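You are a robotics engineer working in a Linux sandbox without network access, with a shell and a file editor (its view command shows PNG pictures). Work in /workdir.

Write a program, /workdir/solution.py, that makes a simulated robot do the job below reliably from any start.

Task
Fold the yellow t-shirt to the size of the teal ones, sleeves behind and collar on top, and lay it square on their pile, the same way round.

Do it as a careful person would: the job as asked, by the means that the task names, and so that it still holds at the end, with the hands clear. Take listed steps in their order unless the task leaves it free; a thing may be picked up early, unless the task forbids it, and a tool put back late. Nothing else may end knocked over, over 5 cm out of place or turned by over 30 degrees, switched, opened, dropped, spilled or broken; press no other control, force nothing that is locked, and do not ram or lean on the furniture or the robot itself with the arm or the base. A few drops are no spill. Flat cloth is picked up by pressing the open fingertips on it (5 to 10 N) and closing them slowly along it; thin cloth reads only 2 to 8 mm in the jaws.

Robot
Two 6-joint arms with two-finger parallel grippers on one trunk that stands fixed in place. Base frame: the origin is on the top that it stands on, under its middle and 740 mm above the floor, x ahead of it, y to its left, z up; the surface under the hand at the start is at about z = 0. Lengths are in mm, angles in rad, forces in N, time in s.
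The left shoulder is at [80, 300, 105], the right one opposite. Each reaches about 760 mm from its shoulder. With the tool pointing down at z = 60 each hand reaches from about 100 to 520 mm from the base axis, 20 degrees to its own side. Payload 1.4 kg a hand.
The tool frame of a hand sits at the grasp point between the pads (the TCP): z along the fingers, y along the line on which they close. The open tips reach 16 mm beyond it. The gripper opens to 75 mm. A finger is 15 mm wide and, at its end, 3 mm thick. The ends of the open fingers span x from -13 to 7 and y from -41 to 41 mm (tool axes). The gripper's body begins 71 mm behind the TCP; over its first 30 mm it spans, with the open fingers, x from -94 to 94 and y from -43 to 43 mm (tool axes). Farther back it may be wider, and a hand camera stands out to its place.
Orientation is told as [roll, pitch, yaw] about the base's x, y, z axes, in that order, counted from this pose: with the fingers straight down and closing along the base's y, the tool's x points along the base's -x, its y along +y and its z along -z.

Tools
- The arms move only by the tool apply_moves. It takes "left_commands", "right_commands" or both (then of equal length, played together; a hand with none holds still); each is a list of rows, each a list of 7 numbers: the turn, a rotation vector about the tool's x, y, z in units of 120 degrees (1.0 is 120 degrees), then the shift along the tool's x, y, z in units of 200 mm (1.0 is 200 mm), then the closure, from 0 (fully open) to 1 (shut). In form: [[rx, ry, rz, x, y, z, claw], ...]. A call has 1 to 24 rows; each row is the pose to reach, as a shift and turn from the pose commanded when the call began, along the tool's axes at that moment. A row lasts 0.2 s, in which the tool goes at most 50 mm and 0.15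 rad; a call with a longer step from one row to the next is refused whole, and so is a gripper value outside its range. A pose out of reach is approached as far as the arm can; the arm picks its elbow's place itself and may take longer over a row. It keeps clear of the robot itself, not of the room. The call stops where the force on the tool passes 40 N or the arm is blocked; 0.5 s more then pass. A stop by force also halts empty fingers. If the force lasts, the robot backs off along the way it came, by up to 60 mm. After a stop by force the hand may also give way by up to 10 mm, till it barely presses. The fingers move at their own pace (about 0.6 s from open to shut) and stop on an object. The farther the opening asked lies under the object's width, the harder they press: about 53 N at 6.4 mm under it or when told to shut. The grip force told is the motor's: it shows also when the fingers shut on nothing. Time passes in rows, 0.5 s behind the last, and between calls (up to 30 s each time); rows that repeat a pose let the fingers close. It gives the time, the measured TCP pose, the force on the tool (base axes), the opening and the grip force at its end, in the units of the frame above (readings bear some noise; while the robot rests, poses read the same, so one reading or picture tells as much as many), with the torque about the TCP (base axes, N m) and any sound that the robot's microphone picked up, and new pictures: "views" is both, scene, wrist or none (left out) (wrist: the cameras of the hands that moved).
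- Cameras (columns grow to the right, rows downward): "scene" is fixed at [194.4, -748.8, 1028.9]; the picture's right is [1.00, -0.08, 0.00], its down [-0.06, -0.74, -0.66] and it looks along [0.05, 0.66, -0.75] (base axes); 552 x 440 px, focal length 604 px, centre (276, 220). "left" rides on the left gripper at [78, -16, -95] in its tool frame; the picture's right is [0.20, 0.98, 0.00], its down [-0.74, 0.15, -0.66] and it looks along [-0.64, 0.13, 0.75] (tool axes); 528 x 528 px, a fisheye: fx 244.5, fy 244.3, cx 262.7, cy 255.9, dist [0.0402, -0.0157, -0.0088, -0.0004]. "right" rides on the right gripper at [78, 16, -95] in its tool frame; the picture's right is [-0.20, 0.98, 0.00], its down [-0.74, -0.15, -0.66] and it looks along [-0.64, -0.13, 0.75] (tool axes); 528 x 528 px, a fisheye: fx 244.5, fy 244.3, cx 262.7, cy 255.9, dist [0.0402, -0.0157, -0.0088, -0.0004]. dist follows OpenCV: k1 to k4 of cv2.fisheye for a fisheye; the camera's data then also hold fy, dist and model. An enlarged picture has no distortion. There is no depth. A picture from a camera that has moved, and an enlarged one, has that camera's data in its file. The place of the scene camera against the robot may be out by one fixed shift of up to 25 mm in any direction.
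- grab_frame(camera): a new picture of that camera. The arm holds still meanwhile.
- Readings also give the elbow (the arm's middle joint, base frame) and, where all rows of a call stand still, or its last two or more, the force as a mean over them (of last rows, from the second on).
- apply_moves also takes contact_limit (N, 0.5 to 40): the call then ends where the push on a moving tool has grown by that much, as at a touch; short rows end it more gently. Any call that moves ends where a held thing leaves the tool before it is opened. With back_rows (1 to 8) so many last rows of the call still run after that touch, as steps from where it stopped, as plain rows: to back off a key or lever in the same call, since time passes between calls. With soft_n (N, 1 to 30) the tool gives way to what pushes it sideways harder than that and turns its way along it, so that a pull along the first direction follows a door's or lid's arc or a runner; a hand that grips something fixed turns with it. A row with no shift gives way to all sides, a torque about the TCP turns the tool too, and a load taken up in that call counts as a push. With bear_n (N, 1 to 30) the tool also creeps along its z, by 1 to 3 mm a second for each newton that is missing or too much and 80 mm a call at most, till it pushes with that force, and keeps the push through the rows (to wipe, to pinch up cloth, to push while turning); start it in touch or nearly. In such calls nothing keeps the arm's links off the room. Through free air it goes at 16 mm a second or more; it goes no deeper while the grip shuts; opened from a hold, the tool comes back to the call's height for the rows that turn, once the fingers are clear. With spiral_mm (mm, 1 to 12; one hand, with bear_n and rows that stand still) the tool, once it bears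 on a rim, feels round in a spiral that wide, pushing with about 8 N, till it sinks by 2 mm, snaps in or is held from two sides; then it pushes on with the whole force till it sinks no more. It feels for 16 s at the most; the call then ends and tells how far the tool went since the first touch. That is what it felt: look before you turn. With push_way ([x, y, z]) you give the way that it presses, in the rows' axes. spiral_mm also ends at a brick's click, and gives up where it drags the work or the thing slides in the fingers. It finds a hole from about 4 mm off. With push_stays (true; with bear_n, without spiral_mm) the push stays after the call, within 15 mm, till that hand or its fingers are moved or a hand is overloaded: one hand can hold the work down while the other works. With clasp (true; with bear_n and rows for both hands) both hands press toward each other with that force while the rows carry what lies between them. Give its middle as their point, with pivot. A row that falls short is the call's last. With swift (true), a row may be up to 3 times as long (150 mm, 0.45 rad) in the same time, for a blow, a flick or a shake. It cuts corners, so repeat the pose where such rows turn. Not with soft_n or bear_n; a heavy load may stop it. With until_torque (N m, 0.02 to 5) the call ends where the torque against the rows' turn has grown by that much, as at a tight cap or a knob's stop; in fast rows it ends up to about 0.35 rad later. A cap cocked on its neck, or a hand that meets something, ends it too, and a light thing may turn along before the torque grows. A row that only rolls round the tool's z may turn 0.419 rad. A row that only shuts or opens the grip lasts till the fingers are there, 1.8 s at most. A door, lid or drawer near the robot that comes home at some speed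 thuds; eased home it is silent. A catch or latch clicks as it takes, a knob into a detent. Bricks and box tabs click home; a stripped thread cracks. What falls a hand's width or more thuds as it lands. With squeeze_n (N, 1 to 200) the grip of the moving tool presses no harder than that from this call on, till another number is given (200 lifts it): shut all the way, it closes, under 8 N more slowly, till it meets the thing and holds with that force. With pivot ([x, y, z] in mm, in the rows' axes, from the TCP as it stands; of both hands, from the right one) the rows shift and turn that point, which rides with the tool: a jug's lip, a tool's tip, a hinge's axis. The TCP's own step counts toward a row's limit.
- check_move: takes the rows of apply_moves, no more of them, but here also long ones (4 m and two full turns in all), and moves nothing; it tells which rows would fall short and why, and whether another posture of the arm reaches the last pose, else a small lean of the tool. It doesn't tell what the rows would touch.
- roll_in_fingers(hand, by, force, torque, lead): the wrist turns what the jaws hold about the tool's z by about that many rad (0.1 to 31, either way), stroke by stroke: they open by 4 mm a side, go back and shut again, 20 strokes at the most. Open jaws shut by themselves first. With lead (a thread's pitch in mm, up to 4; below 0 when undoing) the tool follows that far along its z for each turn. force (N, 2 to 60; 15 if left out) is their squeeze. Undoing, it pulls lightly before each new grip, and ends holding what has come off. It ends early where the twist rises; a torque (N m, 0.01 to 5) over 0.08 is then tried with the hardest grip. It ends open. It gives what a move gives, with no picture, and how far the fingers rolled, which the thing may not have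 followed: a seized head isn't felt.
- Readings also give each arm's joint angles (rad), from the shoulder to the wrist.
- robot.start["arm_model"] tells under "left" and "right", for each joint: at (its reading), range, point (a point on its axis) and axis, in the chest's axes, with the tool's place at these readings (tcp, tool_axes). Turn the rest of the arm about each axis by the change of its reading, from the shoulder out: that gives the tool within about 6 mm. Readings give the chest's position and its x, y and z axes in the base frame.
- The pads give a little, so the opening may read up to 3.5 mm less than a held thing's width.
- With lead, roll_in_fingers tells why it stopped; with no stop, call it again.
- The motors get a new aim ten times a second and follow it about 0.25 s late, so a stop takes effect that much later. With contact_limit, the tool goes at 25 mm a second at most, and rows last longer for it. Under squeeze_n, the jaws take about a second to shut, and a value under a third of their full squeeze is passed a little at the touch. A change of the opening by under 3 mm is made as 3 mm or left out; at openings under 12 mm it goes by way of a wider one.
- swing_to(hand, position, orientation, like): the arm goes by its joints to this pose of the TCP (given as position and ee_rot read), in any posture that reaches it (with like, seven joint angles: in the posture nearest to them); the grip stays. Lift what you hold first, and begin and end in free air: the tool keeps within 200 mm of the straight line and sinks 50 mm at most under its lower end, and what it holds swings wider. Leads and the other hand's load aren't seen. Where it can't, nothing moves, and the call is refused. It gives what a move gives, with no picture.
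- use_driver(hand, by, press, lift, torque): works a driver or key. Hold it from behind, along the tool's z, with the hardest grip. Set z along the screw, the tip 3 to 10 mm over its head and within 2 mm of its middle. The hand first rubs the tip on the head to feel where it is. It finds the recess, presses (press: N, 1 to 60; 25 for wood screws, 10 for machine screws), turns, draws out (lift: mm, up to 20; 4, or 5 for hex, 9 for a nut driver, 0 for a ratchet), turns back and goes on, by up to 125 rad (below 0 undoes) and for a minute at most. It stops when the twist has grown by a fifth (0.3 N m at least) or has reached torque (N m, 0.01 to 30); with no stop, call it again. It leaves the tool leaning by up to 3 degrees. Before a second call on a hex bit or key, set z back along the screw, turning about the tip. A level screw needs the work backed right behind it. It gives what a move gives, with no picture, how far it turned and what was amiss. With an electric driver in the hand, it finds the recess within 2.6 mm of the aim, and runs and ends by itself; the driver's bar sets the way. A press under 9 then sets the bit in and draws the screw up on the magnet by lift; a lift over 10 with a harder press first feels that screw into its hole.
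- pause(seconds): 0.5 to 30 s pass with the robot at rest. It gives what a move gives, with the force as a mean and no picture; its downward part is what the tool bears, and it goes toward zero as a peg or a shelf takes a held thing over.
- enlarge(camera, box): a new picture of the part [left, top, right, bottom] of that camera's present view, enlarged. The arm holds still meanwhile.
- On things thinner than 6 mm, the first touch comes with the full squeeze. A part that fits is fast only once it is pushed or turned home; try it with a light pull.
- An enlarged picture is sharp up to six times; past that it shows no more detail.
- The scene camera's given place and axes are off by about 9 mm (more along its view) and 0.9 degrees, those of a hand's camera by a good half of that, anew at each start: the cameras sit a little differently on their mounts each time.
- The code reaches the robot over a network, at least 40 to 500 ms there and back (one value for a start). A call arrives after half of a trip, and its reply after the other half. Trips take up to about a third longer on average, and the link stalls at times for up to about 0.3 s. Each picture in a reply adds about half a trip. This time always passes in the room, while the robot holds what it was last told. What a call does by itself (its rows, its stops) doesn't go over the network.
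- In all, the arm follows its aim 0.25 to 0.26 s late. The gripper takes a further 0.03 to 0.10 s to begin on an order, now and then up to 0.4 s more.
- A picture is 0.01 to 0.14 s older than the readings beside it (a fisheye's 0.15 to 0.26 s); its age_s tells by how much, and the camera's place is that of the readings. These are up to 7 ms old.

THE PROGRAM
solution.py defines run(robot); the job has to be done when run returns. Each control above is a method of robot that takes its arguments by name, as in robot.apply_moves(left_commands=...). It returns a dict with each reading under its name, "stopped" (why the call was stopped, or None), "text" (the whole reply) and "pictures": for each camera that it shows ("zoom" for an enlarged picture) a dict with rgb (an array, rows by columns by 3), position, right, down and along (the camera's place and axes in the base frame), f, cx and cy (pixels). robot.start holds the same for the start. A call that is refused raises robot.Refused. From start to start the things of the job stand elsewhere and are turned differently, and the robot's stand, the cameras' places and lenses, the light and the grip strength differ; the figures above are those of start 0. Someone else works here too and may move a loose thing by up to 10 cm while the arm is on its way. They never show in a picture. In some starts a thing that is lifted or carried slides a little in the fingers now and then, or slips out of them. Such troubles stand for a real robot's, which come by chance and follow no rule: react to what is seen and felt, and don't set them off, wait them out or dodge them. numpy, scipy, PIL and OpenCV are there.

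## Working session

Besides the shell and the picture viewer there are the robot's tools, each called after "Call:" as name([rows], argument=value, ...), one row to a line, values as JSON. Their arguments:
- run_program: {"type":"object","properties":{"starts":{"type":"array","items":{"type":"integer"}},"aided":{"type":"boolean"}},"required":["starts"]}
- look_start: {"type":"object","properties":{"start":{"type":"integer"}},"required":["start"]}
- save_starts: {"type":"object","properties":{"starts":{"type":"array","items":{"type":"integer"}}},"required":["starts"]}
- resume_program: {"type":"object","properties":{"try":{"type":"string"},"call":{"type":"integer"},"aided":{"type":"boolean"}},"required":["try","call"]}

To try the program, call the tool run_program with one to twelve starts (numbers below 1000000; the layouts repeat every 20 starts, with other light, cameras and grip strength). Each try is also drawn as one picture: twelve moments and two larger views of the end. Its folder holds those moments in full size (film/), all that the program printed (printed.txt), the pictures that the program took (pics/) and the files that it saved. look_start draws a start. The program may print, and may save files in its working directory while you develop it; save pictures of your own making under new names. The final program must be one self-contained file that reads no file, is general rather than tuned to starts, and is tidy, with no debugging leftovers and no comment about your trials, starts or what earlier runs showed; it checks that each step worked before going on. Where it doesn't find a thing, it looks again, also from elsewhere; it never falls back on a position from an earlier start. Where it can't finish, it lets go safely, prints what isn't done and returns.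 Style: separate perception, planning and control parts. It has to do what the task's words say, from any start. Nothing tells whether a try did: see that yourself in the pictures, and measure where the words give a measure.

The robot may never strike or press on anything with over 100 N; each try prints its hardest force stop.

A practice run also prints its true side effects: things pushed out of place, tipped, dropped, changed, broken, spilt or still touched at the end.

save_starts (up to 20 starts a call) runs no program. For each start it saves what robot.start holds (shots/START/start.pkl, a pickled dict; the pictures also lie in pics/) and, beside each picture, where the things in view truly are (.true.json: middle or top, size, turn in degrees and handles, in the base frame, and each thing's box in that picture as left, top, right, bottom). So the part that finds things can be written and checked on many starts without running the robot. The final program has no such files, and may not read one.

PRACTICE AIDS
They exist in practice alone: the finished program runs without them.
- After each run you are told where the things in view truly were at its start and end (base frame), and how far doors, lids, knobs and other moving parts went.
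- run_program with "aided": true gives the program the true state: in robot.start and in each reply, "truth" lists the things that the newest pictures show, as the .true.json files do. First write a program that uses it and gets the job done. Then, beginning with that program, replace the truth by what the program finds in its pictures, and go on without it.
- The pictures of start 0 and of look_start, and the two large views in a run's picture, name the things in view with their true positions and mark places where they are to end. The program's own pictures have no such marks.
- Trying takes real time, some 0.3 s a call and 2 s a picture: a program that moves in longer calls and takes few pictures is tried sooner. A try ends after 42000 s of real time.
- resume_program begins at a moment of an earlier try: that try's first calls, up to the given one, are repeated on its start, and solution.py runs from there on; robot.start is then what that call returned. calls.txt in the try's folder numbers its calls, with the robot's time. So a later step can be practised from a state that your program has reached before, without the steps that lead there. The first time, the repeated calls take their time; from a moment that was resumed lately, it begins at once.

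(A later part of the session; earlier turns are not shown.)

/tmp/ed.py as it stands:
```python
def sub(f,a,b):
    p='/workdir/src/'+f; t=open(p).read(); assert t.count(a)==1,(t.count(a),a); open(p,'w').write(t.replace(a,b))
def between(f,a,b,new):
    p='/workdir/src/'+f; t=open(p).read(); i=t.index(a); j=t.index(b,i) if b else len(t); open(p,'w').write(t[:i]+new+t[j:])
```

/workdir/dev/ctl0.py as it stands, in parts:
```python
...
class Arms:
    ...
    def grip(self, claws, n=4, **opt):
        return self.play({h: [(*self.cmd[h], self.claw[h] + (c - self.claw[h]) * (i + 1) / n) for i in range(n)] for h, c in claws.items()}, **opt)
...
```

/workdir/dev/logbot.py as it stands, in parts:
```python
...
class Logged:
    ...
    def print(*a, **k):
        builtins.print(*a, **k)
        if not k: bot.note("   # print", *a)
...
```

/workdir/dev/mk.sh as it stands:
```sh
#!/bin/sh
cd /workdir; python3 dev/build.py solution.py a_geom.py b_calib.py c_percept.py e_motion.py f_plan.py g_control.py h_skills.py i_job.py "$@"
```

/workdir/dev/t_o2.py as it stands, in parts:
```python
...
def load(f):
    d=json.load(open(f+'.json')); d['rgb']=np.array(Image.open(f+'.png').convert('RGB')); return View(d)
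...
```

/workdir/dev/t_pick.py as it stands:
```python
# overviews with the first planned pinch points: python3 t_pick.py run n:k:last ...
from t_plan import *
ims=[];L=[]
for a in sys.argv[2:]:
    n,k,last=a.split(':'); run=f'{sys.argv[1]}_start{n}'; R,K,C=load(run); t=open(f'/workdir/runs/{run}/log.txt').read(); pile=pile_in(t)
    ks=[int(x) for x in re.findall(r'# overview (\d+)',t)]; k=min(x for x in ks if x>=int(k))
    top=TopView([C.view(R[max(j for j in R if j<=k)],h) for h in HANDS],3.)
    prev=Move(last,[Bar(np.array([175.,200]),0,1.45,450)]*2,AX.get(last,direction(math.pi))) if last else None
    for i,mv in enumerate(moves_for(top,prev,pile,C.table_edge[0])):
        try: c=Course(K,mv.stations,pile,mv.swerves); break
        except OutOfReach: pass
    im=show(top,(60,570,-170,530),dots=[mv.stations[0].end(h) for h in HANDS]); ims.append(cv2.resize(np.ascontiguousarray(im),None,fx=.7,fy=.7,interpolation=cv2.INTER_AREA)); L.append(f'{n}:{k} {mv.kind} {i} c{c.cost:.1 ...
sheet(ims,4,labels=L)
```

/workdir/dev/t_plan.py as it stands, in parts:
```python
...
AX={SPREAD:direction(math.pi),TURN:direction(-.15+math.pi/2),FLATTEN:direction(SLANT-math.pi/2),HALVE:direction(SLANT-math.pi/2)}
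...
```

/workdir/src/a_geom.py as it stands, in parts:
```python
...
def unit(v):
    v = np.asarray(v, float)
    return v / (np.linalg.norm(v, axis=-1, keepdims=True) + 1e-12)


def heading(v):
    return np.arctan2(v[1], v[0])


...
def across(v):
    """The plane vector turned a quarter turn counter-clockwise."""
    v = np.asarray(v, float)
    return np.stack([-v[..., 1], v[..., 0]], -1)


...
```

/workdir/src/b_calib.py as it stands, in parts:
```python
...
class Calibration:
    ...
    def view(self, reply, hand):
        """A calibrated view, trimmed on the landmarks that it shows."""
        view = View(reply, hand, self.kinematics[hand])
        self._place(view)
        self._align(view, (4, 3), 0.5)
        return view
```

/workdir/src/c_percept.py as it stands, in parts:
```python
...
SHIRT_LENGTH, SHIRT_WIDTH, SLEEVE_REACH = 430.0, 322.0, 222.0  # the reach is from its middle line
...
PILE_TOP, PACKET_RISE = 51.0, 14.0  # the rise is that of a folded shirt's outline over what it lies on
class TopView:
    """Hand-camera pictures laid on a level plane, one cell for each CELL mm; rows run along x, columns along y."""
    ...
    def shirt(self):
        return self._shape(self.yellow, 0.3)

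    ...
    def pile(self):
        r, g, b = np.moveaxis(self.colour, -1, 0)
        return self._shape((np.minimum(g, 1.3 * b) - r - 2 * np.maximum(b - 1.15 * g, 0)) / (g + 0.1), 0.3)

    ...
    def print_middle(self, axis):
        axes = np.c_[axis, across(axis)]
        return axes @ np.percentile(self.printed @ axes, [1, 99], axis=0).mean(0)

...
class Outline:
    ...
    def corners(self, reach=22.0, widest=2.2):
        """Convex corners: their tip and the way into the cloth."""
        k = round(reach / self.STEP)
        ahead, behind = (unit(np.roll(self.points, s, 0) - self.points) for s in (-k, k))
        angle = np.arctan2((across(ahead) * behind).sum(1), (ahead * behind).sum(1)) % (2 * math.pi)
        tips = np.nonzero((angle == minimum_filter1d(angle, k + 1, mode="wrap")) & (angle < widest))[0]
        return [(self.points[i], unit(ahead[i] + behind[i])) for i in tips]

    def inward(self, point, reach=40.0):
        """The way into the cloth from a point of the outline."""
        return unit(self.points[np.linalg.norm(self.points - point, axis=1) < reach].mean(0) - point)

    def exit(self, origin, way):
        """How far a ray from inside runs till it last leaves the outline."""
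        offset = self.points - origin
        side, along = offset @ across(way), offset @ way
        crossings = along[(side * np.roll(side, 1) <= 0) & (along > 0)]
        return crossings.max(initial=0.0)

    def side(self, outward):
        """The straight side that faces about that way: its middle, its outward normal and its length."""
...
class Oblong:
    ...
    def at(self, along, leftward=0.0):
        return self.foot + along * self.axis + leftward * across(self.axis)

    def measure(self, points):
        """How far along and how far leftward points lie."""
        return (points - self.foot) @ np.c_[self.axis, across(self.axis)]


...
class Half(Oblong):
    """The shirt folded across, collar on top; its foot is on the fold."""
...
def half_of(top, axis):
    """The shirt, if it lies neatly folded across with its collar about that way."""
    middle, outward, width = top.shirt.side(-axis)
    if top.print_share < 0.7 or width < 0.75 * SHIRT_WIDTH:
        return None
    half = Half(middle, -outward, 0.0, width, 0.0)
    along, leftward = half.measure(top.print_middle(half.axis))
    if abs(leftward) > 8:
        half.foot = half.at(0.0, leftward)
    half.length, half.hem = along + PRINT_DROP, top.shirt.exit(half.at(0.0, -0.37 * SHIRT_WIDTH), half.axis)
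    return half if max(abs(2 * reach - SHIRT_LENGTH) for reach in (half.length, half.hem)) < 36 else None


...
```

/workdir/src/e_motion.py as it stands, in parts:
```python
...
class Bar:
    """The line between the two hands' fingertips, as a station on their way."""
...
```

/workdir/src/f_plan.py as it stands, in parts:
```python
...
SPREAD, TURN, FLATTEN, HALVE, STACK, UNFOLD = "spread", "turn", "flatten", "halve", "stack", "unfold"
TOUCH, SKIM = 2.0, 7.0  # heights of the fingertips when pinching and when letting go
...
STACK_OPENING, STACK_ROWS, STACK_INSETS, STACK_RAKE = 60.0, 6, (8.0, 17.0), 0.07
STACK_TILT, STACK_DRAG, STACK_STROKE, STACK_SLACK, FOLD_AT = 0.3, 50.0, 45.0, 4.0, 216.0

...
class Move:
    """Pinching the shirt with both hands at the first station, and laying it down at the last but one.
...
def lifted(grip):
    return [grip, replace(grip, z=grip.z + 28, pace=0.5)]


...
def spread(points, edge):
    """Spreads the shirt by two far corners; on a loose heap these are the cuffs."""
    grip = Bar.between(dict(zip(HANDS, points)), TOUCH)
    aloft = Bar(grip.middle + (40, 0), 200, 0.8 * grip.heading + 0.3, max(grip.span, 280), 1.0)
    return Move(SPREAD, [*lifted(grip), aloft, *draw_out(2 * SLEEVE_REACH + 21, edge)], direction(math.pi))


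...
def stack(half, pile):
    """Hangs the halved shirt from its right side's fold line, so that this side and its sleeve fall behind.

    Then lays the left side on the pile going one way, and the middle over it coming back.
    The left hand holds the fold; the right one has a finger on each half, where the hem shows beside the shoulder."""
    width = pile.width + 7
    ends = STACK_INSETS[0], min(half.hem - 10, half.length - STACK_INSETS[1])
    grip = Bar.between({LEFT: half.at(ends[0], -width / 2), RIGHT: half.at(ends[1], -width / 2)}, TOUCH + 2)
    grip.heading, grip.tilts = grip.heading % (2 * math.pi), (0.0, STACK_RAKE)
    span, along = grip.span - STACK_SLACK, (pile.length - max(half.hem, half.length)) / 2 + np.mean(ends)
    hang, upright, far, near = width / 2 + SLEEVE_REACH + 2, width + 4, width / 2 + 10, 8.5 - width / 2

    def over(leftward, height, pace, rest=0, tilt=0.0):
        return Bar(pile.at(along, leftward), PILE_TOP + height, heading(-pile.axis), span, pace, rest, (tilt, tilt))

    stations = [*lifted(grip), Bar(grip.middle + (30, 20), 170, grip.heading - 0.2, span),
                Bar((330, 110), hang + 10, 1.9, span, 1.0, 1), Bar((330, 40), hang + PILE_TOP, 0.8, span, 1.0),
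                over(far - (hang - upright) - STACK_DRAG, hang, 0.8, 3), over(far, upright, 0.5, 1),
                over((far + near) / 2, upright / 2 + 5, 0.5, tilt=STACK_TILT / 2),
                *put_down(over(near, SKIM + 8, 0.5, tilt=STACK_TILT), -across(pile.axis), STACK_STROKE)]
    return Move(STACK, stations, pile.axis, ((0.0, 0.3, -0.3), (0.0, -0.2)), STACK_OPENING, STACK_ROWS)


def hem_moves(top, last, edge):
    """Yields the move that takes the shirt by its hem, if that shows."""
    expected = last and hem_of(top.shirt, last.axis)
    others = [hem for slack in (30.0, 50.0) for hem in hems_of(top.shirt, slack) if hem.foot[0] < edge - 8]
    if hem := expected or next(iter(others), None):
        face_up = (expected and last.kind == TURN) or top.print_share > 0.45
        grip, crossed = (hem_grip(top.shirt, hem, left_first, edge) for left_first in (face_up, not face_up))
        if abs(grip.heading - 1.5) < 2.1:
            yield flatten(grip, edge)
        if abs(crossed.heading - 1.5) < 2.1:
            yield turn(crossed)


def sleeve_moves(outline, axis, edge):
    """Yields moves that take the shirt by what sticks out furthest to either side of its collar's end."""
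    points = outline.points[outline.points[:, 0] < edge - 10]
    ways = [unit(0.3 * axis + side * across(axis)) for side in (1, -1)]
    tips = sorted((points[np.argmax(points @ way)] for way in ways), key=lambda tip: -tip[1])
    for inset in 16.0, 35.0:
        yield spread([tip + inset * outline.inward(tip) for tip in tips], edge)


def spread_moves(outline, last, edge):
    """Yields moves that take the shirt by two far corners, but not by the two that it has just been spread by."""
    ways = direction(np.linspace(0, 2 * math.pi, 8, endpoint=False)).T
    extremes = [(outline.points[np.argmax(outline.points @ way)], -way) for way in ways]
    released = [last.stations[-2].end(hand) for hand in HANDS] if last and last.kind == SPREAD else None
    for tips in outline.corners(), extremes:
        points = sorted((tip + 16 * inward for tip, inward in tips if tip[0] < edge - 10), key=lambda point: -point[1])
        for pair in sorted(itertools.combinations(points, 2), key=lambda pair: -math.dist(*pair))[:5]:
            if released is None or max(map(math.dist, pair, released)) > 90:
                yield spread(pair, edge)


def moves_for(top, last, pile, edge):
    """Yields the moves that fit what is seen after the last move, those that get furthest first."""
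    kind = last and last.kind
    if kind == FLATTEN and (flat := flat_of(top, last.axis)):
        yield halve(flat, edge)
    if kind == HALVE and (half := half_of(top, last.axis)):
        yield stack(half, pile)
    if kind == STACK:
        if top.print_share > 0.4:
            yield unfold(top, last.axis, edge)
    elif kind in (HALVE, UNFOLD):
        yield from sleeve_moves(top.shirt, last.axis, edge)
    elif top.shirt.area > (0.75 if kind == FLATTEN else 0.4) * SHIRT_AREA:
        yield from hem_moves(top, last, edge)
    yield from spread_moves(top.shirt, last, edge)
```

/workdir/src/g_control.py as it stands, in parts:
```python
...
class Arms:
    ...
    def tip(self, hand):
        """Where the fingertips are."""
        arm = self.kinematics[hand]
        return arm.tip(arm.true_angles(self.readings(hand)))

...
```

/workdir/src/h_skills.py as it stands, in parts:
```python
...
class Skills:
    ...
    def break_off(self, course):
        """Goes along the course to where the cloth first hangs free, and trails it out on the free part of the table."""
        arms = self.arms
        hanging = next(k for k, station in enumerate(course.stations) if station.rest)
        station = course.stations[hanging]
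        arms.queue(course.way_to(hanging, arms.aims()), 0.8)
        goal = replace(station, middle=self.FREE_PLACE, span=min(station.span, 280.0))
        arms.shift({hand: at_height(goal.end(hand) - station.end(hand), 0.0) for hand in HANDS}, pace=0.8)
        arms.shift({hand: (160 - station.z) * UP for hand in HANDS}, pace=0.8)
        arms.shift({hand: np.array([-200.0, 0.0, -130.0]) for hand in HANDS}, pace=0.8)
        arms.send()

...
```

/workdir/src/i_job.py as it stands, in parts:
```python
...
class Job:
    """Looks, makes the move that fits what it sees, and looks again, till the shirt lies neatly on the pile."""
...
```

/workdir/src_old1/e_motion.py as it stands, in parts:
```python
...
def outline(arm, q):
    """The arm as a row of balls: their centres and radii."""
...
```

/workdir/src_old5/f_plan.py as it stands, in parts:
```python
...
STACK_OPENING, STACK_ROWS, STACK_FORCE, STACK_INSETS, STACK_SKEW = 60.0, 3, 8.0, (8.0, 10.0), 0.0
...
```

View /tmp/v.png

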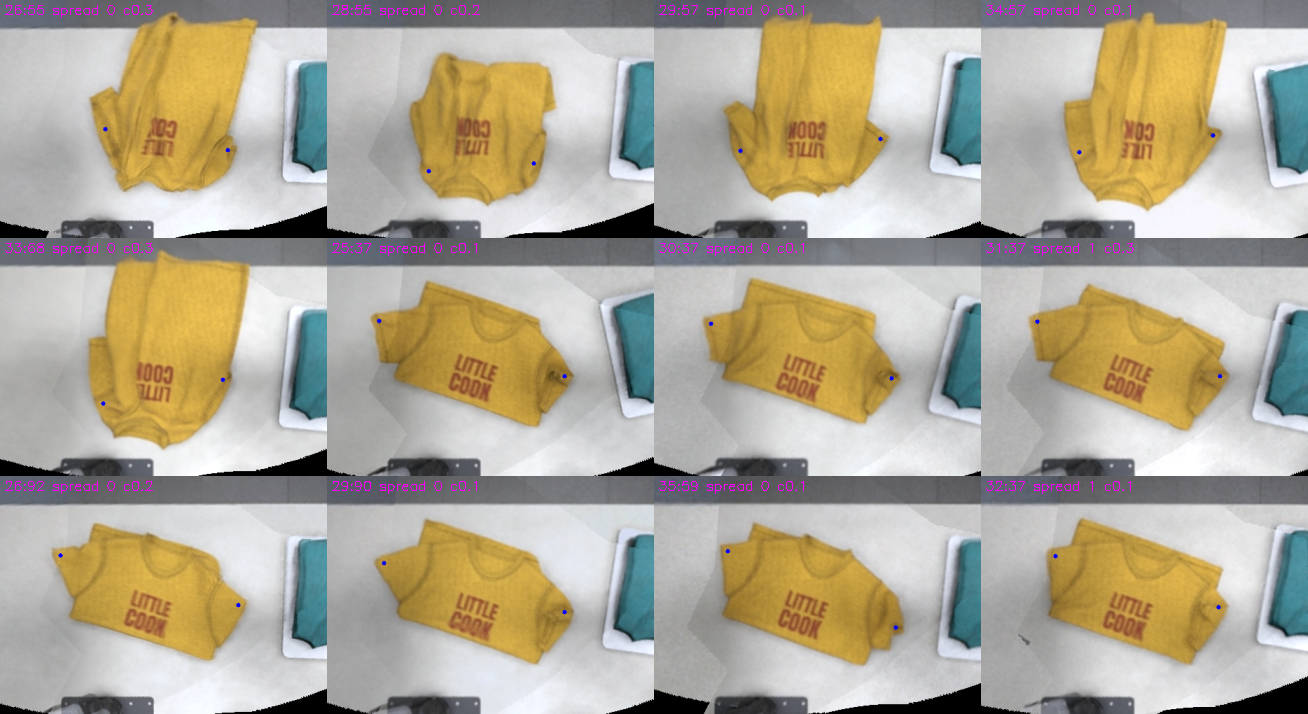

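```bash
cd /workdir; python3 - <<'E'
exec(open('/tmp/ed.py').read())
between('f_plan.py','def sleeve_moves(','def spread_moves','''def sleeve_moves(outline, last, edge):
    """Yields moves that take the shirt by what sticks out furthest to either side of its upper part."""
    along = outline.points @ last.axis
    points = outline.points[(outline.points[:, 0] < edge - 10) & (along > along.max() - SHIRT_LENGTH / 2)]
    trailing = 0.3 if last.kind == UNFOLD else -0.3  # the sleeves hung down while the shoulders were drawn along
    tips = [points[np.argmax(points @ (side * across(last.axis) - trailing * last.axis))] for side in (1, -1)]
    for inset in 16.0, 35.0:
        yield spread([tip + inset * outline.inward(tip) for tip in sorted(tips, key=lambda tip: -tip[1])], edge)


''')
sub('f_plan.py','sleeve_moves(top.shirt, last.axis, edge)','sleeve_moves(top.shirt, last, edge)')
sub('f_plan.py','STACK_TILT, STACK_DRAG, STACK_STROKE, STACK_SLACK, FOLD_AT = 0.3, 50.0, 45.0, 4.0, 216.0','STACK_TILTS, STACK_DRAG, STACK_STROKE, STACK_SLACK, FOLD_AT = (0.3, 0.15), 50.0, (45.0, 0.0), 4.0, 216.0\nSTACK_SKEW = 0.04')
between('f_plan.py','    hang, upright, far, near = ','def hem_moves','''    hang, upright, far, near = width / 2 + SLEEVE_REACH + 2, width + 4, width / 2 + 12, 14.5 - width / 2

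    def over(leftward, height, pace, rest=0, tilts=(0.0, 0.0), skew=0.0):
        return Bar(pile.at(along, leftward), PILE_TOP + height, heading(-pile.axis) + skew, span, pace, rest, tilts)

    stations = [*lifted(grip), Bar(grip.middle + (30, 20), 170, grip.heading - 0.2, span),
                Bar((330, 110), hang + 10, 1.9, span, 1.0, 1), Bar((330, 40), hang + PILE_TOP, 0.8, span, 1.0),
                over(far - (hang - upright) - STACK_DRAG, hang, 0.8, 3), over(far, upright, 0.5, 1),
                over((far + near) / 2, upright / 2 + 5, 0.5, 0, np.divide(STACK_TILTS, 2), STACK_SKEW / 2),
                over(near, SKIM + 8, 0.5, 1, STACK_TILTS, STACK_SKEW),
                over(near - STACK_STROKE[0], SKIM + 8 + STACK_STROKE[1], 0.3, 0, (STACK_TILTS[0], STACK_TILTS[1] - 0.25), STACK_SKEW)]
    return Move(STACK, stations, pile.axis, ((0.0, 0.3, -0.3), (0.0, -0.2)), STACK_OPENING, STACK_ROWS)


''')
sub('c_percept.py','half.at(0.0, -0.37 * SHIRT_WIDTH)','half.at(0.0, -0.3 * SHIRT_WIDTH)')
E
cd dev; python3 t_stk.py | cut -c1-250; python3 t_pick.py 011 26:50:unfold 28:50:unfold 29:52:unfold 34:52:unfold 33:63:unfold 25:36:halve 30:36:halve 26:92:halve 29:86:halve 35:55:halve
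```

```text
12 [ 324. -184.] -0.14 c3.1 [29. 25. 31.] swerve [ 0. -0.] lean [0.55 0.17] 29(9.0,5.4) 34(6.0,5.4) | 42(6.0,5.4) 52(6.0,6.0) 95(9.0,6.0) 137(9.0,10.4) 51(9.0,10.4) 52(9.0,10.4) 58(6.0,9.0) 49(2.4,3.4) 54(2.4,4.0)
14 [ 315. -175.] 0.18 c1.4 [36. 41. 38.] swerve [ 0.3 -0. ] lean [0.3  0.36] 40(9.0,6.0) 50(9.0,9.0) | 54(9.0,9.0) 58(9.0,6.0) 73(9.0,9.0) 104(6.0,10.4) 77(9.0,10.4) 72(6.0,9.0) 56(6.0,9.0) 56(6.0,9.0) 73(6.0,9.0)
15 [ 305. -192.] -0.07 c1.2 [45. 32. 32.] swerve [0.3 0. ] lean [0.55 0.12] 45(9.0,5.4) 59(9.0,5.4) | 66(9.0,9.0) 72(9.0,6.0) 99(9.0,6.0) 138(6.0,9.0) 69(9.0,10.4) 68(6.0,9.0) 65(6.0,9.0) 50(2.4,3.4) 55(2.3,4.0)
16 [ 322. -176.] -0.01 c1.5 [46. 29. 31.] swerve [0. 0.] lean [0.55 0.12] 51(6.0,6.0) 51(6.0,6.0) | 54(6.0,6.0) 63(6.0,6.0) 96(9.0,6.0) 138(9.0,9.0) 67(9.0,10.4) 64(6.0,9.0) 65(5.4,9.0) 50(2.4,3.4) 54(2.3,4.0)
17 [ 332. -177.] 0.02 c1.2 [37. 34. 34.] swerve [0.3 0. ] lean [0.55 0.12] 40(9.0,5.4) 52(3.4,2.4) | 61(9.0,9.0) 69(9.0,6.0) 93(9.0,6.0) 136(6.0,9.0) 72(9.0,10.4) 63(6.0,9.0) 63(6.0,9.0) 55(2.3,4.0) 61(2.3,4.0)
18 [ 317. -176.] 0.04 c1.4 [51. 24. 25.] swerve [ 0.3 -0. ] lean [0.55 0.26] 59(9.0,6.0) 64(9.0,9.0) | 70(9.0,9.0) 78(9.0,6.0) 96(9.0,6.0) 135(6.0,9.0) 78(9.0,10.4) 62(6.0,9.0) 63(6.0,9.0) 70(2.4,3.4) 75(9.0,9.0)
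19 [ 331. -181.] 0.32 c2.4 [33. 42. 41.] swerve [ 0.3 -0. ] lean [0.55 0.07] 26(9.0,5.4) 41(9.0,5.4) | 46(9.0,5.4) 52(9.0,5.4) 61(9.0,6.0) 130(9.0,6.0) 108(6.0,9.0) 60(6.0,9.0) 52(9.0,9.0) 51(9.0,9.0) 62(9.0,9.0)
20 [ 308. -191.] 0.02 c2.1 [31. 33. 39.] swerve [ 0.3 -0. ] lean [0.55 0.17] 51(9.0,5.4) 61(9.0,9.0) | 64(9.0,9.0) 67(9.0,6.0) 69(9.0,6.0) 135(9.0,9.0) 75(9.0,10.4) 77(9.0,10.4) 44(9.0,9.0) 41(9.0,9.0) 50(9.0,9.0)
22 [ 333. -184.] -0.05 c2.2 [41. 28. 29.] swerve [-0.  0.] lean [0.55 0.12] 30(9.0,5.4) 36(6.0,5.4) | 45(6.0,5.4) 51(6.0,6.0) 88(9.0,6.0) 135(9.0,9.0) 60(9.0,10.4) 59(6.0,9.0) 57(5.4,9.0) 42(2.4,4.0) 46(2.4,4.0)
23 [ 309. -177.] 0.04 c1.4 [47. 30. 27.] swerve [0. 0.] lean [0.6  0.07] 47(9.0,5.4) 54(6.0,5.4) | 56(6.0,6.0) 60(6.0,6.0) 94(6.0,6.0) 135(6.0,9.0) 79(9.0,10.4) 65(6.0,9.0) 64(6.0,9.0) 68(2.4,3.4) 76(2.4,4.0)
24 [ 334. -178.] -0.12 c2.2 [23. 31. 35.] swerve [0. 0.] lean [0.6  0.07] 46(9.0,5.4) 52(6.0,5.4) | 54(6.0,6.0) 60(6.0,6.0) 93(9.0,6.0) 137(9.0,9.0) 55(9.0,10.4) 56(9.0,10.4) 50(5.4,9.0) 26(2.4,3.4) 33(2.4,4.0)
26 [ 310. -185.] -0.01 c1.5 [35. 30. 30.] swerve [0. 0.] lean [0.6  0.07] 49(9.0,5.4) 55(6.0,5.4) | 57(6.0,6.0) 62(6.0,6.0) 95(6.0,6.0) 133(6.0,9.0) 68(9.0,10.4) 66(6.0,9.0) 63(6.0,9.0) 51(2.4,3.4) 58(2.4,4.0)
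27 [ 316. -195.] -0.07 c1.6 [47. 33. 32.] swerve [-0.  0.] lean [0.6  0.09] 44(9.0,5.4) 49(6.0,5.4) | 56(6.0,6.0) 60(6.0,6.0) 94(9.0,6.0) 141(9.0,10.4) 64(9.0,10.4) 63(6.0,9.0) 62(5.4,9.0) 46(2.4,3.4) 54(2.4,4.0)
28 [ 311. -188.] -0.06 c1.7 [46. 29. 30.] swerve [-0. -0.] lean [0.55 0.12] 33(9.0,5.4) 39(6.0,5.4) | 49(6.0,5.4) 55(6.0,6.0) 94(9.0,6.0) 140(9.0,10.4) 65(9.0,10.4) 65(9.0,10.4) 63(5.4,9.0) 46(2.4,3.4) 52(2.3,4.0)
29 [ 319. -182.] -0.12 c1.7 [35. 46. 44.] swerve [ 0.3 -0. ] lean [0.55 0.12] 42(9.0,5.4) 56(9.0,5.4) | 63(9.0,9.0) 69(9.0,6.0) 94(9.0,6.0) 139(9.0,9.0) 57(9.0,8.0) 58(9.0,8.0) 58(5.4,9.0) 33(2.3,3.4) 39(2.3,3.4)
30 [ 302. -190.] -0.23 c5.7 [15. 36. 36.] swerve [0.3 0. ] lean [0.55 0.26] 61(9.0,6.0) 66(9.0,9.0) | 68(9.0,9.0) 66(9.0,6.0) 67(9.0,6.0) 133(9.0,9.0) 42(9.0,10.4) 43(9.0,10.4) 37(6.0,9.0) 15(2.4,3.4) 19(2.4,3.4)
31 [ 289. -181.] -0.20 c7.6 [11. 36. 41.] swerve [0.3 0. ] lean [0.55 0.17] 51(9.0,5.4) 60(9.0,9.0) | 64(9.0,9.0) 67(9.0,6.0) 69(9.0,6.0) 133(9.0,9.0) 47(9.0,10.4) 47(9.0,10.4) 38(9.0,9.0) 15(2.4,3.4) 20(2.4,3.4)
32 [ 324. -184.] -0.14 c3.0 [30. 24. 31.] swerve [-0.  0.] lean [0.55 0.17] 30(9.0,5.4) 35(6.0,5.4) | 43(6.0,5.4) 53(6.0,6.0) 97(9.0,6.0) 138(9.0,10.4) 52(9.0,10.4) 53(9.0,10.4) 59(6.0,9.0) 49(2.4,3.4) 54(2.4,4.0)
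33 [ 288. -183.] -0.08 c1.3 [40. 32. 30.] swerve [0.3 0. ] lean [0.55 0.12] 40(9.0,5.4) 54(9.0,5.4) | 61(9.0,9.0) 67(9.0,6.0) 94(9.0,6.0) 134(6.0,9.0) 69(9.0,10.4) 70(9.0,10.4) 62(6.0,9.0) 54(2.3,3.4) 61(2.3,3.4)
34 [ 315. -175.] 0.18 c1.1 [40. 31. 33.] swerve [0.3 0. ] lean [0.55 0.17] 48(9.0,5.4) 59(9.0,9.0) | 62(9.0,9.0) 65(9.0,6.0) 67(9.0,6.0) 115(6.0,9.0) 93(6.0,9.0) 49(6.0,9.0) 36(6.0,9.0) 51(2.4,3.4) 59(2.4,3.4)
```

View /tmp/v.png

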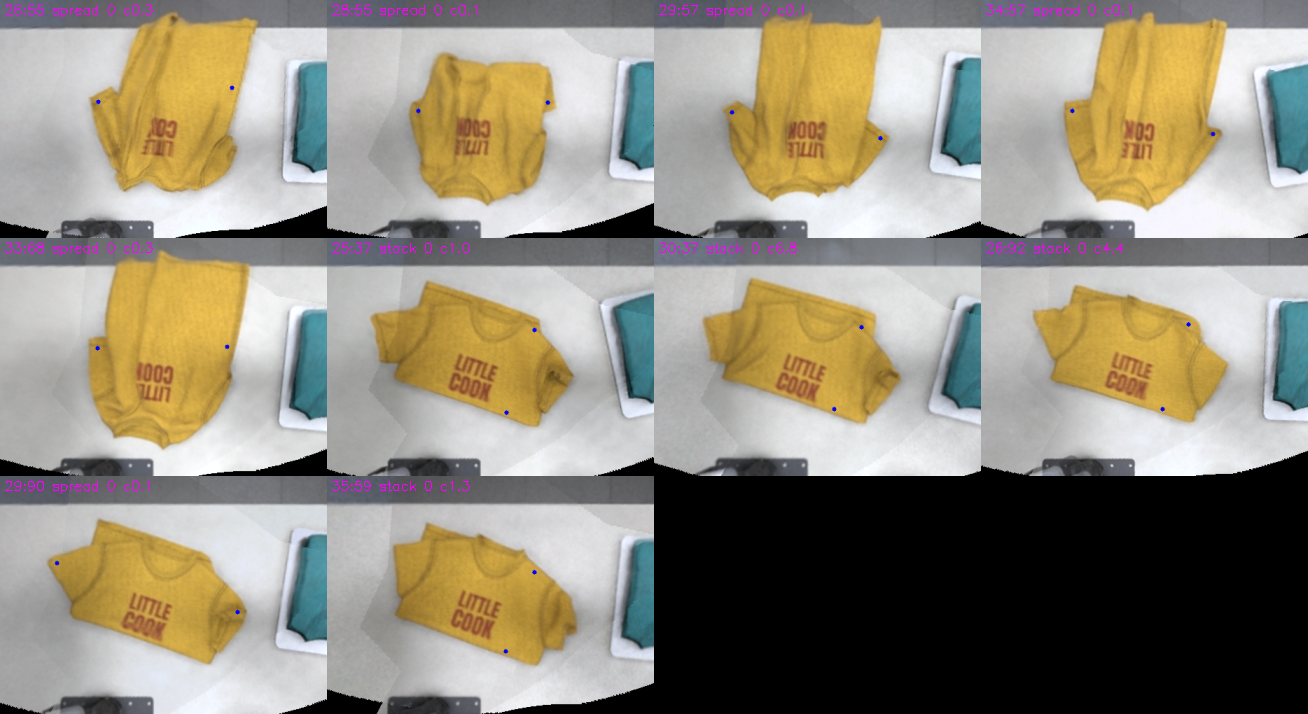

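```bash
cd /workdir; python3 - <<'E'
exec(open('/tmp/ed.py').read())
between('f_plan.py','def sleeve_moves(','def spread_moves','''def sleeve_moves(outline, axis, edge):
    """Yields the move that takes the shirt by the corners that stick out furthest to either side of its upper part."""
    waist = (outline.points @ axis).max() - 0.55 * SHIRT_LENGTH
    points = [tip + 16 * inward for tip, inward in outline.corners(widest=2.4) if tip[0] < edge - 10 and tip @ axis > waist]
    if points:
        pair = [max(points, key=lambda point: point @ (0.2 * axis + side * across(axis))) for side in (1, -1)]
        if math.dist(*pair) > 0.6 * SHIRT_WIDTH:
            yield spread(sorted(pair, key=lambda point: -point[1]), edge)


''')
sub('f_plan.py','sleeve_moves(top.shirt, last, edge)','sleeve_moves(top.shirt, last.axis, edge)')
between('c_percept.py','    def inward(self','    def exit','')
E
cd dev; cat > t_hq.py <<'E'
from t_plan import *
for a in sys.argv[2:]:
    n,k=a.split(':'); R,K,C=load(f'{sys.argv[1]}_start{n}'); top=TopView([C.view(R[max(j for j in R if j<=int(k))],h) for h in HANDS],3.)
    m,o,w=top.shirt.side(-AX[HALVE]); h=Half(m,-o,0,w,0); al,lf=h.measure(top.print_middle(h.axis))
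    print(a,f'w {w:.0f} length {al+160:.0f} left {lf:.0f}',[round(top.shirt.exit(h.at(0,y),h.axis)) for y in (130,97,-80,-97,-110,-130,-150)],bool(half_of(top,AX[HALVE])))
E
python3 t_hq.py 011 25:37 30:37 31:37 26:92 29:90 35:59 32:37;  python3 t_pick.py 011 26:50:unfold 28:50:unfold 29:52:unfold 34:52:unfold 33:63:unfold 25:36:unfold 30:36:unfold 29:86:halve
```

```text
25:37 w 320 length 216 left 4 [220, 221, 220, 203, 190, 178, 168] True
30:37 w 314 length 210 left 2 [220, 222, 229, 229, 219, 171, 158] True
31:37 w 314 length 217 left 3 [211, 213, 212, 210, 209, 207, 206] True
26:92 w 314 length 215 left 1 [207, 208, 216, 212, 203, 169, 160] True
29:90 w 312 length 211 left 4 [216, 216, 212, 193, 182, 173, 164] False
35:59 w 318 length 220 left 1 [208, 209, 205, 198, 192, 185, 176] True
32:37 w 316 length 214 left 0 [219, 219, 218, 218, 218, 216, 215] True
```

View /tmp/v.png

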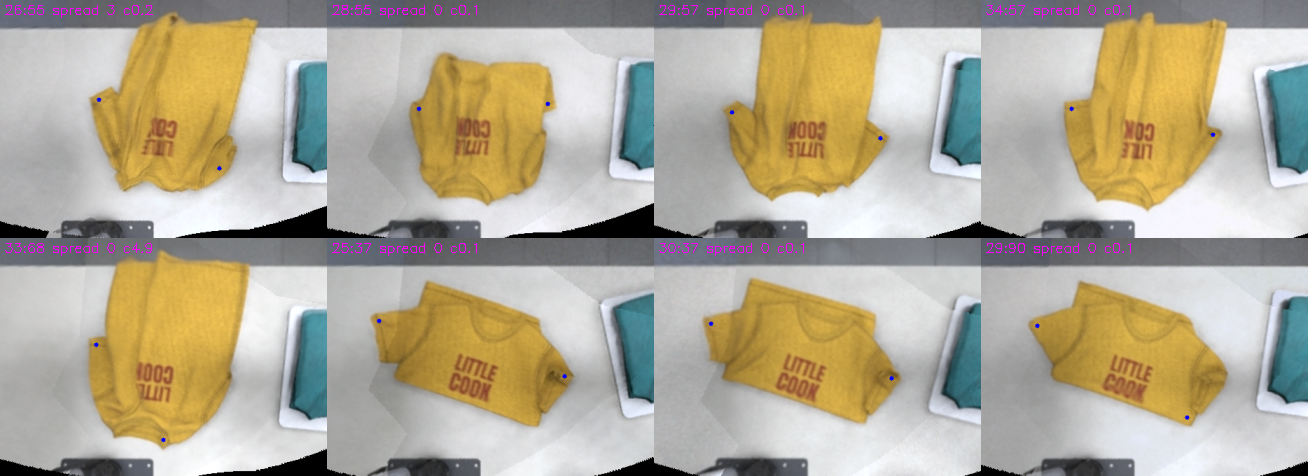

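```bash
cd /workdir; python3 - <<'E'
exec(open('/tmp/ed.py').read())
between('f_plan.py','def sleeve_moves(','def spread_moves','''def sleeve_moves(outline, axis, edge):
    """Yields moves that take the shirt by what sticks out furthest to either side of its upper part."""
    along = outline.points @ axis
    points = outline.points[(outline.points[:, 0] < edge - 10) & (along > along.max() - 0.45 * SHIRT_LENGTH)]
    tips = [points[np.argmax(points @ (0.15 * axis + side * across(axis)))] for side in (1, -1) if len(points)]
    for inset in (16.0, 35.0) if tips else ():
        yield spread([tip + inset * outline.inward(tip) for tip in sorted(tips, key=lambda tip: -tip[1])], edge)


''')
sub('c_percept.py','''    def exit(self, origin, way):''','''    def inward(self, point, reach=40.0):
        """The way into the cloth from a point of the outline."""
        return unit(self.points[np.linalg.norm(self.points - point, axis=1) < reach].mean(0) - point)

    def exit(self, origin, way):''')
sub('c_percept.py','''    return half if max(abs(2 * reach - SHIRT_LENGTH) for reach in (half.length, half.hem)) < 36 else None''','''    even = max(abs(2 * reach - SHIRT_LENGTH) for reach in (half.length, half.hem)) < 36
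    return half if even and half.hem > half.length - 12 else None''')
E
python3 - <<'E'
import re
for f in ('/workdir/src/f_plan.py',):
    t=open(f).read()
    a=t.index('def sleeve_moves('); b=t.index('def spread_moves')
    t=t[:a]+'''def sleeve_moves(outline, axis, edge):
    """Yields moves that take the shirt by what sticks out furthest to either side of its upper part."""
    along = outline.points @ axis
    usable = (outline.points[:, 0] < edge - 10) & (along > along.max() - 0.45 * SHIRT_LENGTH)
    tips = [outline.points[np.argmax(outline.points @ (0.15 * axis + side * across(axis)) + 1e3 * usable)] for side in (1, -1)]
    for inset in 16.0, 35.0:
        yield spread([tip + inset * outline.inward(tip) for tip in sorted(tips, key=lambda tip: -tip[1])], edge)


'''+t[b:]
    open(f,'w').write(t)
E
cat dev/f7.py; grep -n "def \|class " src/b_calib.py
```

```text
import importlib, types
sys.path.insert(0,'/workdir/dev')
from t_st import load, stages, TopView as RealTop
R,K,C=load('009_start3'); st=stages('009_start3')
T=lambda k,hands=S.HANDS,**o:RealTop([C.view(R[k],h) for h in hands],**o)
tops={k:T(v,z=0 if k=='heap' else 3,strict=k=='heap') for k,v in st.items()}
pile=T(13,['right'],z=48); final=T(46,['right'],z=65)
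S.Calibration.add_fingertips=lambda *a:None
def solve(s,*a): s.table_edge=np.array([510.,0]); return 1
S.Calibration.solve=solve; S.View=lambda *a:None; S.Calibration.view=lambda *a:None
R6,_,C6=load('009_start6'); bad=RealTop([C6.view(R6[stages('009_start6')['half']],h) for h in S.HANDS],z=3)
seq=[tops[k] for k in ("heap","spread","turn","flatten")]+([bad] if n%2 else [tops["half"]])+[tops[k] for k in ("spread","turn","flatten","half")]*2
class Hov: change_since=lambda *a:0
state={'hover':False}
old=S.Skills.hover
def hover(*a): state['hover']=True; return old(*a)
S.Skills.hover=hover
def TV(views,z=0,strict=False):
    if state['hover']: state['hover']=False; return Hov()
    return pile if z==48 else final if z==65 else seq.pop(0)
S.TopView=TV
if len(sys.argv)>3:
    k=int(sys.argv[3]); oldr=Fake.rep; cnt=[0]
    def rep(s):
        r=oldr(s); cnt[0]+=1
        if cnt[0]==k: r['stopped']='test stop'
        return r
    Fake.rep=rep
12:class View:
15:    def __init__(self, reply, hand, kinematics):
32:    def _hidden(self):
44:    def correct(self, mount_error):
50:    def project(self, points, axes=None):
56:    def rays(self, pixels):
63:    def on_plane(self, pixels, z):
68:def sample(image, pixels, order=1):
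72:def softened(gaps, scale):
77:class Calibration:
90:    def __init__(self, kinematics):
104:    def _adopt(self, errors):
109:    def _place(self, view):
112:    def _marks(self, edge):
120:    def _normals(view, points, bright, axes):
126:    def _search(self, view, span):
132:        def scores(edge, plates, candidates):
150:    def _measure(self, view, axes, span):
166:    def _tip_corners(self, view):
170:    def add_fingertips(self, view):
184:    def _gaps(view, points, found):
188:    def _align(self, view, spans, freedom):
194:        def gaps(x):
199:        def residuals(x):
212:    def _solve(self):
216:        def residuals(x):
230:    def solve(self, wide_views, other_views):
253:    def view(self, reply, hand):
```

```bash
cd /workdir; python3 - <<'E'
exec(open('/tmp/ed.py').read())
sub('h_skills.py','np.array([-200.0, 0.0, -130.0])','np.array([-150.0, 0.0, -130.0])')
E
cat > dev/e8.py <<'E'


VARIANTS = {36 + k: dict(STACK_STROKE=stroke, STACK_OPENING=opening, STACK_SLACK=slack) for k, (opening, slack, stroke) in enumerate(
    itertools.product((60.0, 48.0), (4.0, -2.0), ((45.0, 0.0), (45.0, 14.0), (4.0, 10.0))))}


def experiment(bot, wrap_method):
    Job.ROUNDS, Job.ROUNDS_TO_REFOLD = 8, 6
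E
dev/mk.sh dev/logbot.py dev/e8.py; L=1 python3 dev/fake.py 2 f7.py | grep -E "@@|step|lim|print|Trace|Error" | sed -E 's/\| l .*@@/@@/' | cut -c1-150 | tail -42
```

```text
21  rows 21 t=59.6 @@ gap 243 pole 38 tipz 12 pile 12 limit 0.00
22  rows 23 t=65.0 @@ gap 161 pole 37 tipz 12 pile 24 limit 0.00
   # overview 22 area 104867 print 0.87
23  rows 8 t=67.4 @@ gap 123 pole 153 tipz 137 pile 136 limit 0.00
   # step turn cost 1.2 gap 44/43 l [467. 317.] swerve -0.00 r [448.  36.] swerve -0.00
25  rows 8 t=69.8 @@ gap 112 pole 303 tipz 47 pile 73 limit 0.00
26  rows 16 t=73.8 @@ gap 112 pole 298 tipz -31 pile 6 limit 0.00
27  rows 18 t=78.2 @@ gap 99 pole 100 tipz 2 pile 28 limit 0.00
28  rows 19 t=82.8 @@ gap 43 pole 31 tipz 10 pile 283 limit 0.00
29  rows 22 t=88.0 @@ gap 50 pole 19 tipz 10 pile -21 limit 0.00
   # overview 29 area 79281 print 0.70
30  rows 12 t=91.2 @@ gap 40 pole 24 tipz 137 pile 142 limit 0.00
   # step flatten cost 4.9 gap 49/47 l [204.  41.] swerve 0.00 r [470.   5.] swerve 0.25
32  rows 8 t=93.6 @@ gap 49 pole 24 tipz 47 pile 111 limit 0.00
33  rows 18 t=98.0 @@ gap 55 pole 23 tipz -30 pile 110 limit 0.00
34  rows 24 t=103.6 @@ gap 60 pole 24 tipz 2 pile 71 limit 0.00
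35  rows 22 t=108.8 @@ gap 66 pole 81 tipz 7 pile 131 limit 0.00
36  rows 14 t=112.4 @@ gap 41 pole 62 tipz 7 pile 333 limit 0.00
37  rows 13 t=115.8 @@ gap 82 pole 93 tipz 250 pile 345 limit 0.00
   # overview 37 area 128677 print 1.02 Oblong(foot=array([136.32, 241.25]), axis=array([ 0.96, -0.27]), length=430.0, width=np.float64(313.1280173593
38  rows 8 t=118.2 @@ gap 113 pole 134 tipz 137 pile 180 limit 0.00
   # step halve cost 0.1 gap 66/63 l [385. 325.] swerve 0.00 r [303.  39.] swerve 0.00
40  rows 8 t=120.6 @@ gap 72 pole 204 tipz 47 pile 155 limit 0.00
41  rows 14 t=124.2 @@ gap 67 pole 209 tipz -20 pile 146 limit 0.00
42  rows 16 t=128.2 @@ gap 72 pole 209 tipz 2 pile 150 limit 0.00
43  rows 19 t=132.8 @@ gap 66 pole 82 tipz 9 pile 117 limit 0.00
44  rows 13 t=136.2 @@ gap 66 pole 56 tipz 9 pile 262 limit 0.00
45  rows 12 t=139.4 @@ gap 224 pole 160 tipz 266 pile 267 limit 0.00
46  rows 9 t=142.0 @@ gap 161 pole 146 tipz 458 pile 397 limit 0.00
   # overview 46 area 76141 print 1.08 Half(foot=array([219.68, 227.83]), axis=array([ 0.96, -0.29]), length=np.float64(214.35110352548944), width=314
47  rows 19 t=146.6 @@ gap 40 pole 77 tipz 139 pile 188 limit 0.00
   # step stack cost 1.4 gap 47/47 l [201. 141.] swerve 0.00 r [382.  85.] swerve 0.00
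49  rows 8 t=149.0 @@ gap 51 pole 76 tipz 49 pile 140 limit 0.00
50  rows 18 t=153.4 @@ gap 52 pole 59 tipz -28 pile 133 limit 0.00
51  rows 16 t=157.4 @@ gap 54 pole 27 tipz 4 pile 141 limit 0.00
52  rows 17 t=161.6 @@ gap 80 pole 76 tipz 327 pile 275 limit 0.00
53  rows 11 t=164.6 @@ gap 64 pole 38 tipz 232 pile 159 limit 0.00
54  rows 13 t=168.0 @@ gap 64 pole 26 tipz 66 pile 3 limit 0.00
55  rows 15 t=171.8 @@ gap 67 pole 48 tipz 66 pile 3 limit 0.00
56  rows 15 t=175.6 @@ gap 174 pole 154 tipz 296 pile 230 limit 0.00
   # print Not done: the shirt is on the pile, but its edges are off the pile's.
   # print sim 57 calls, real 13
```

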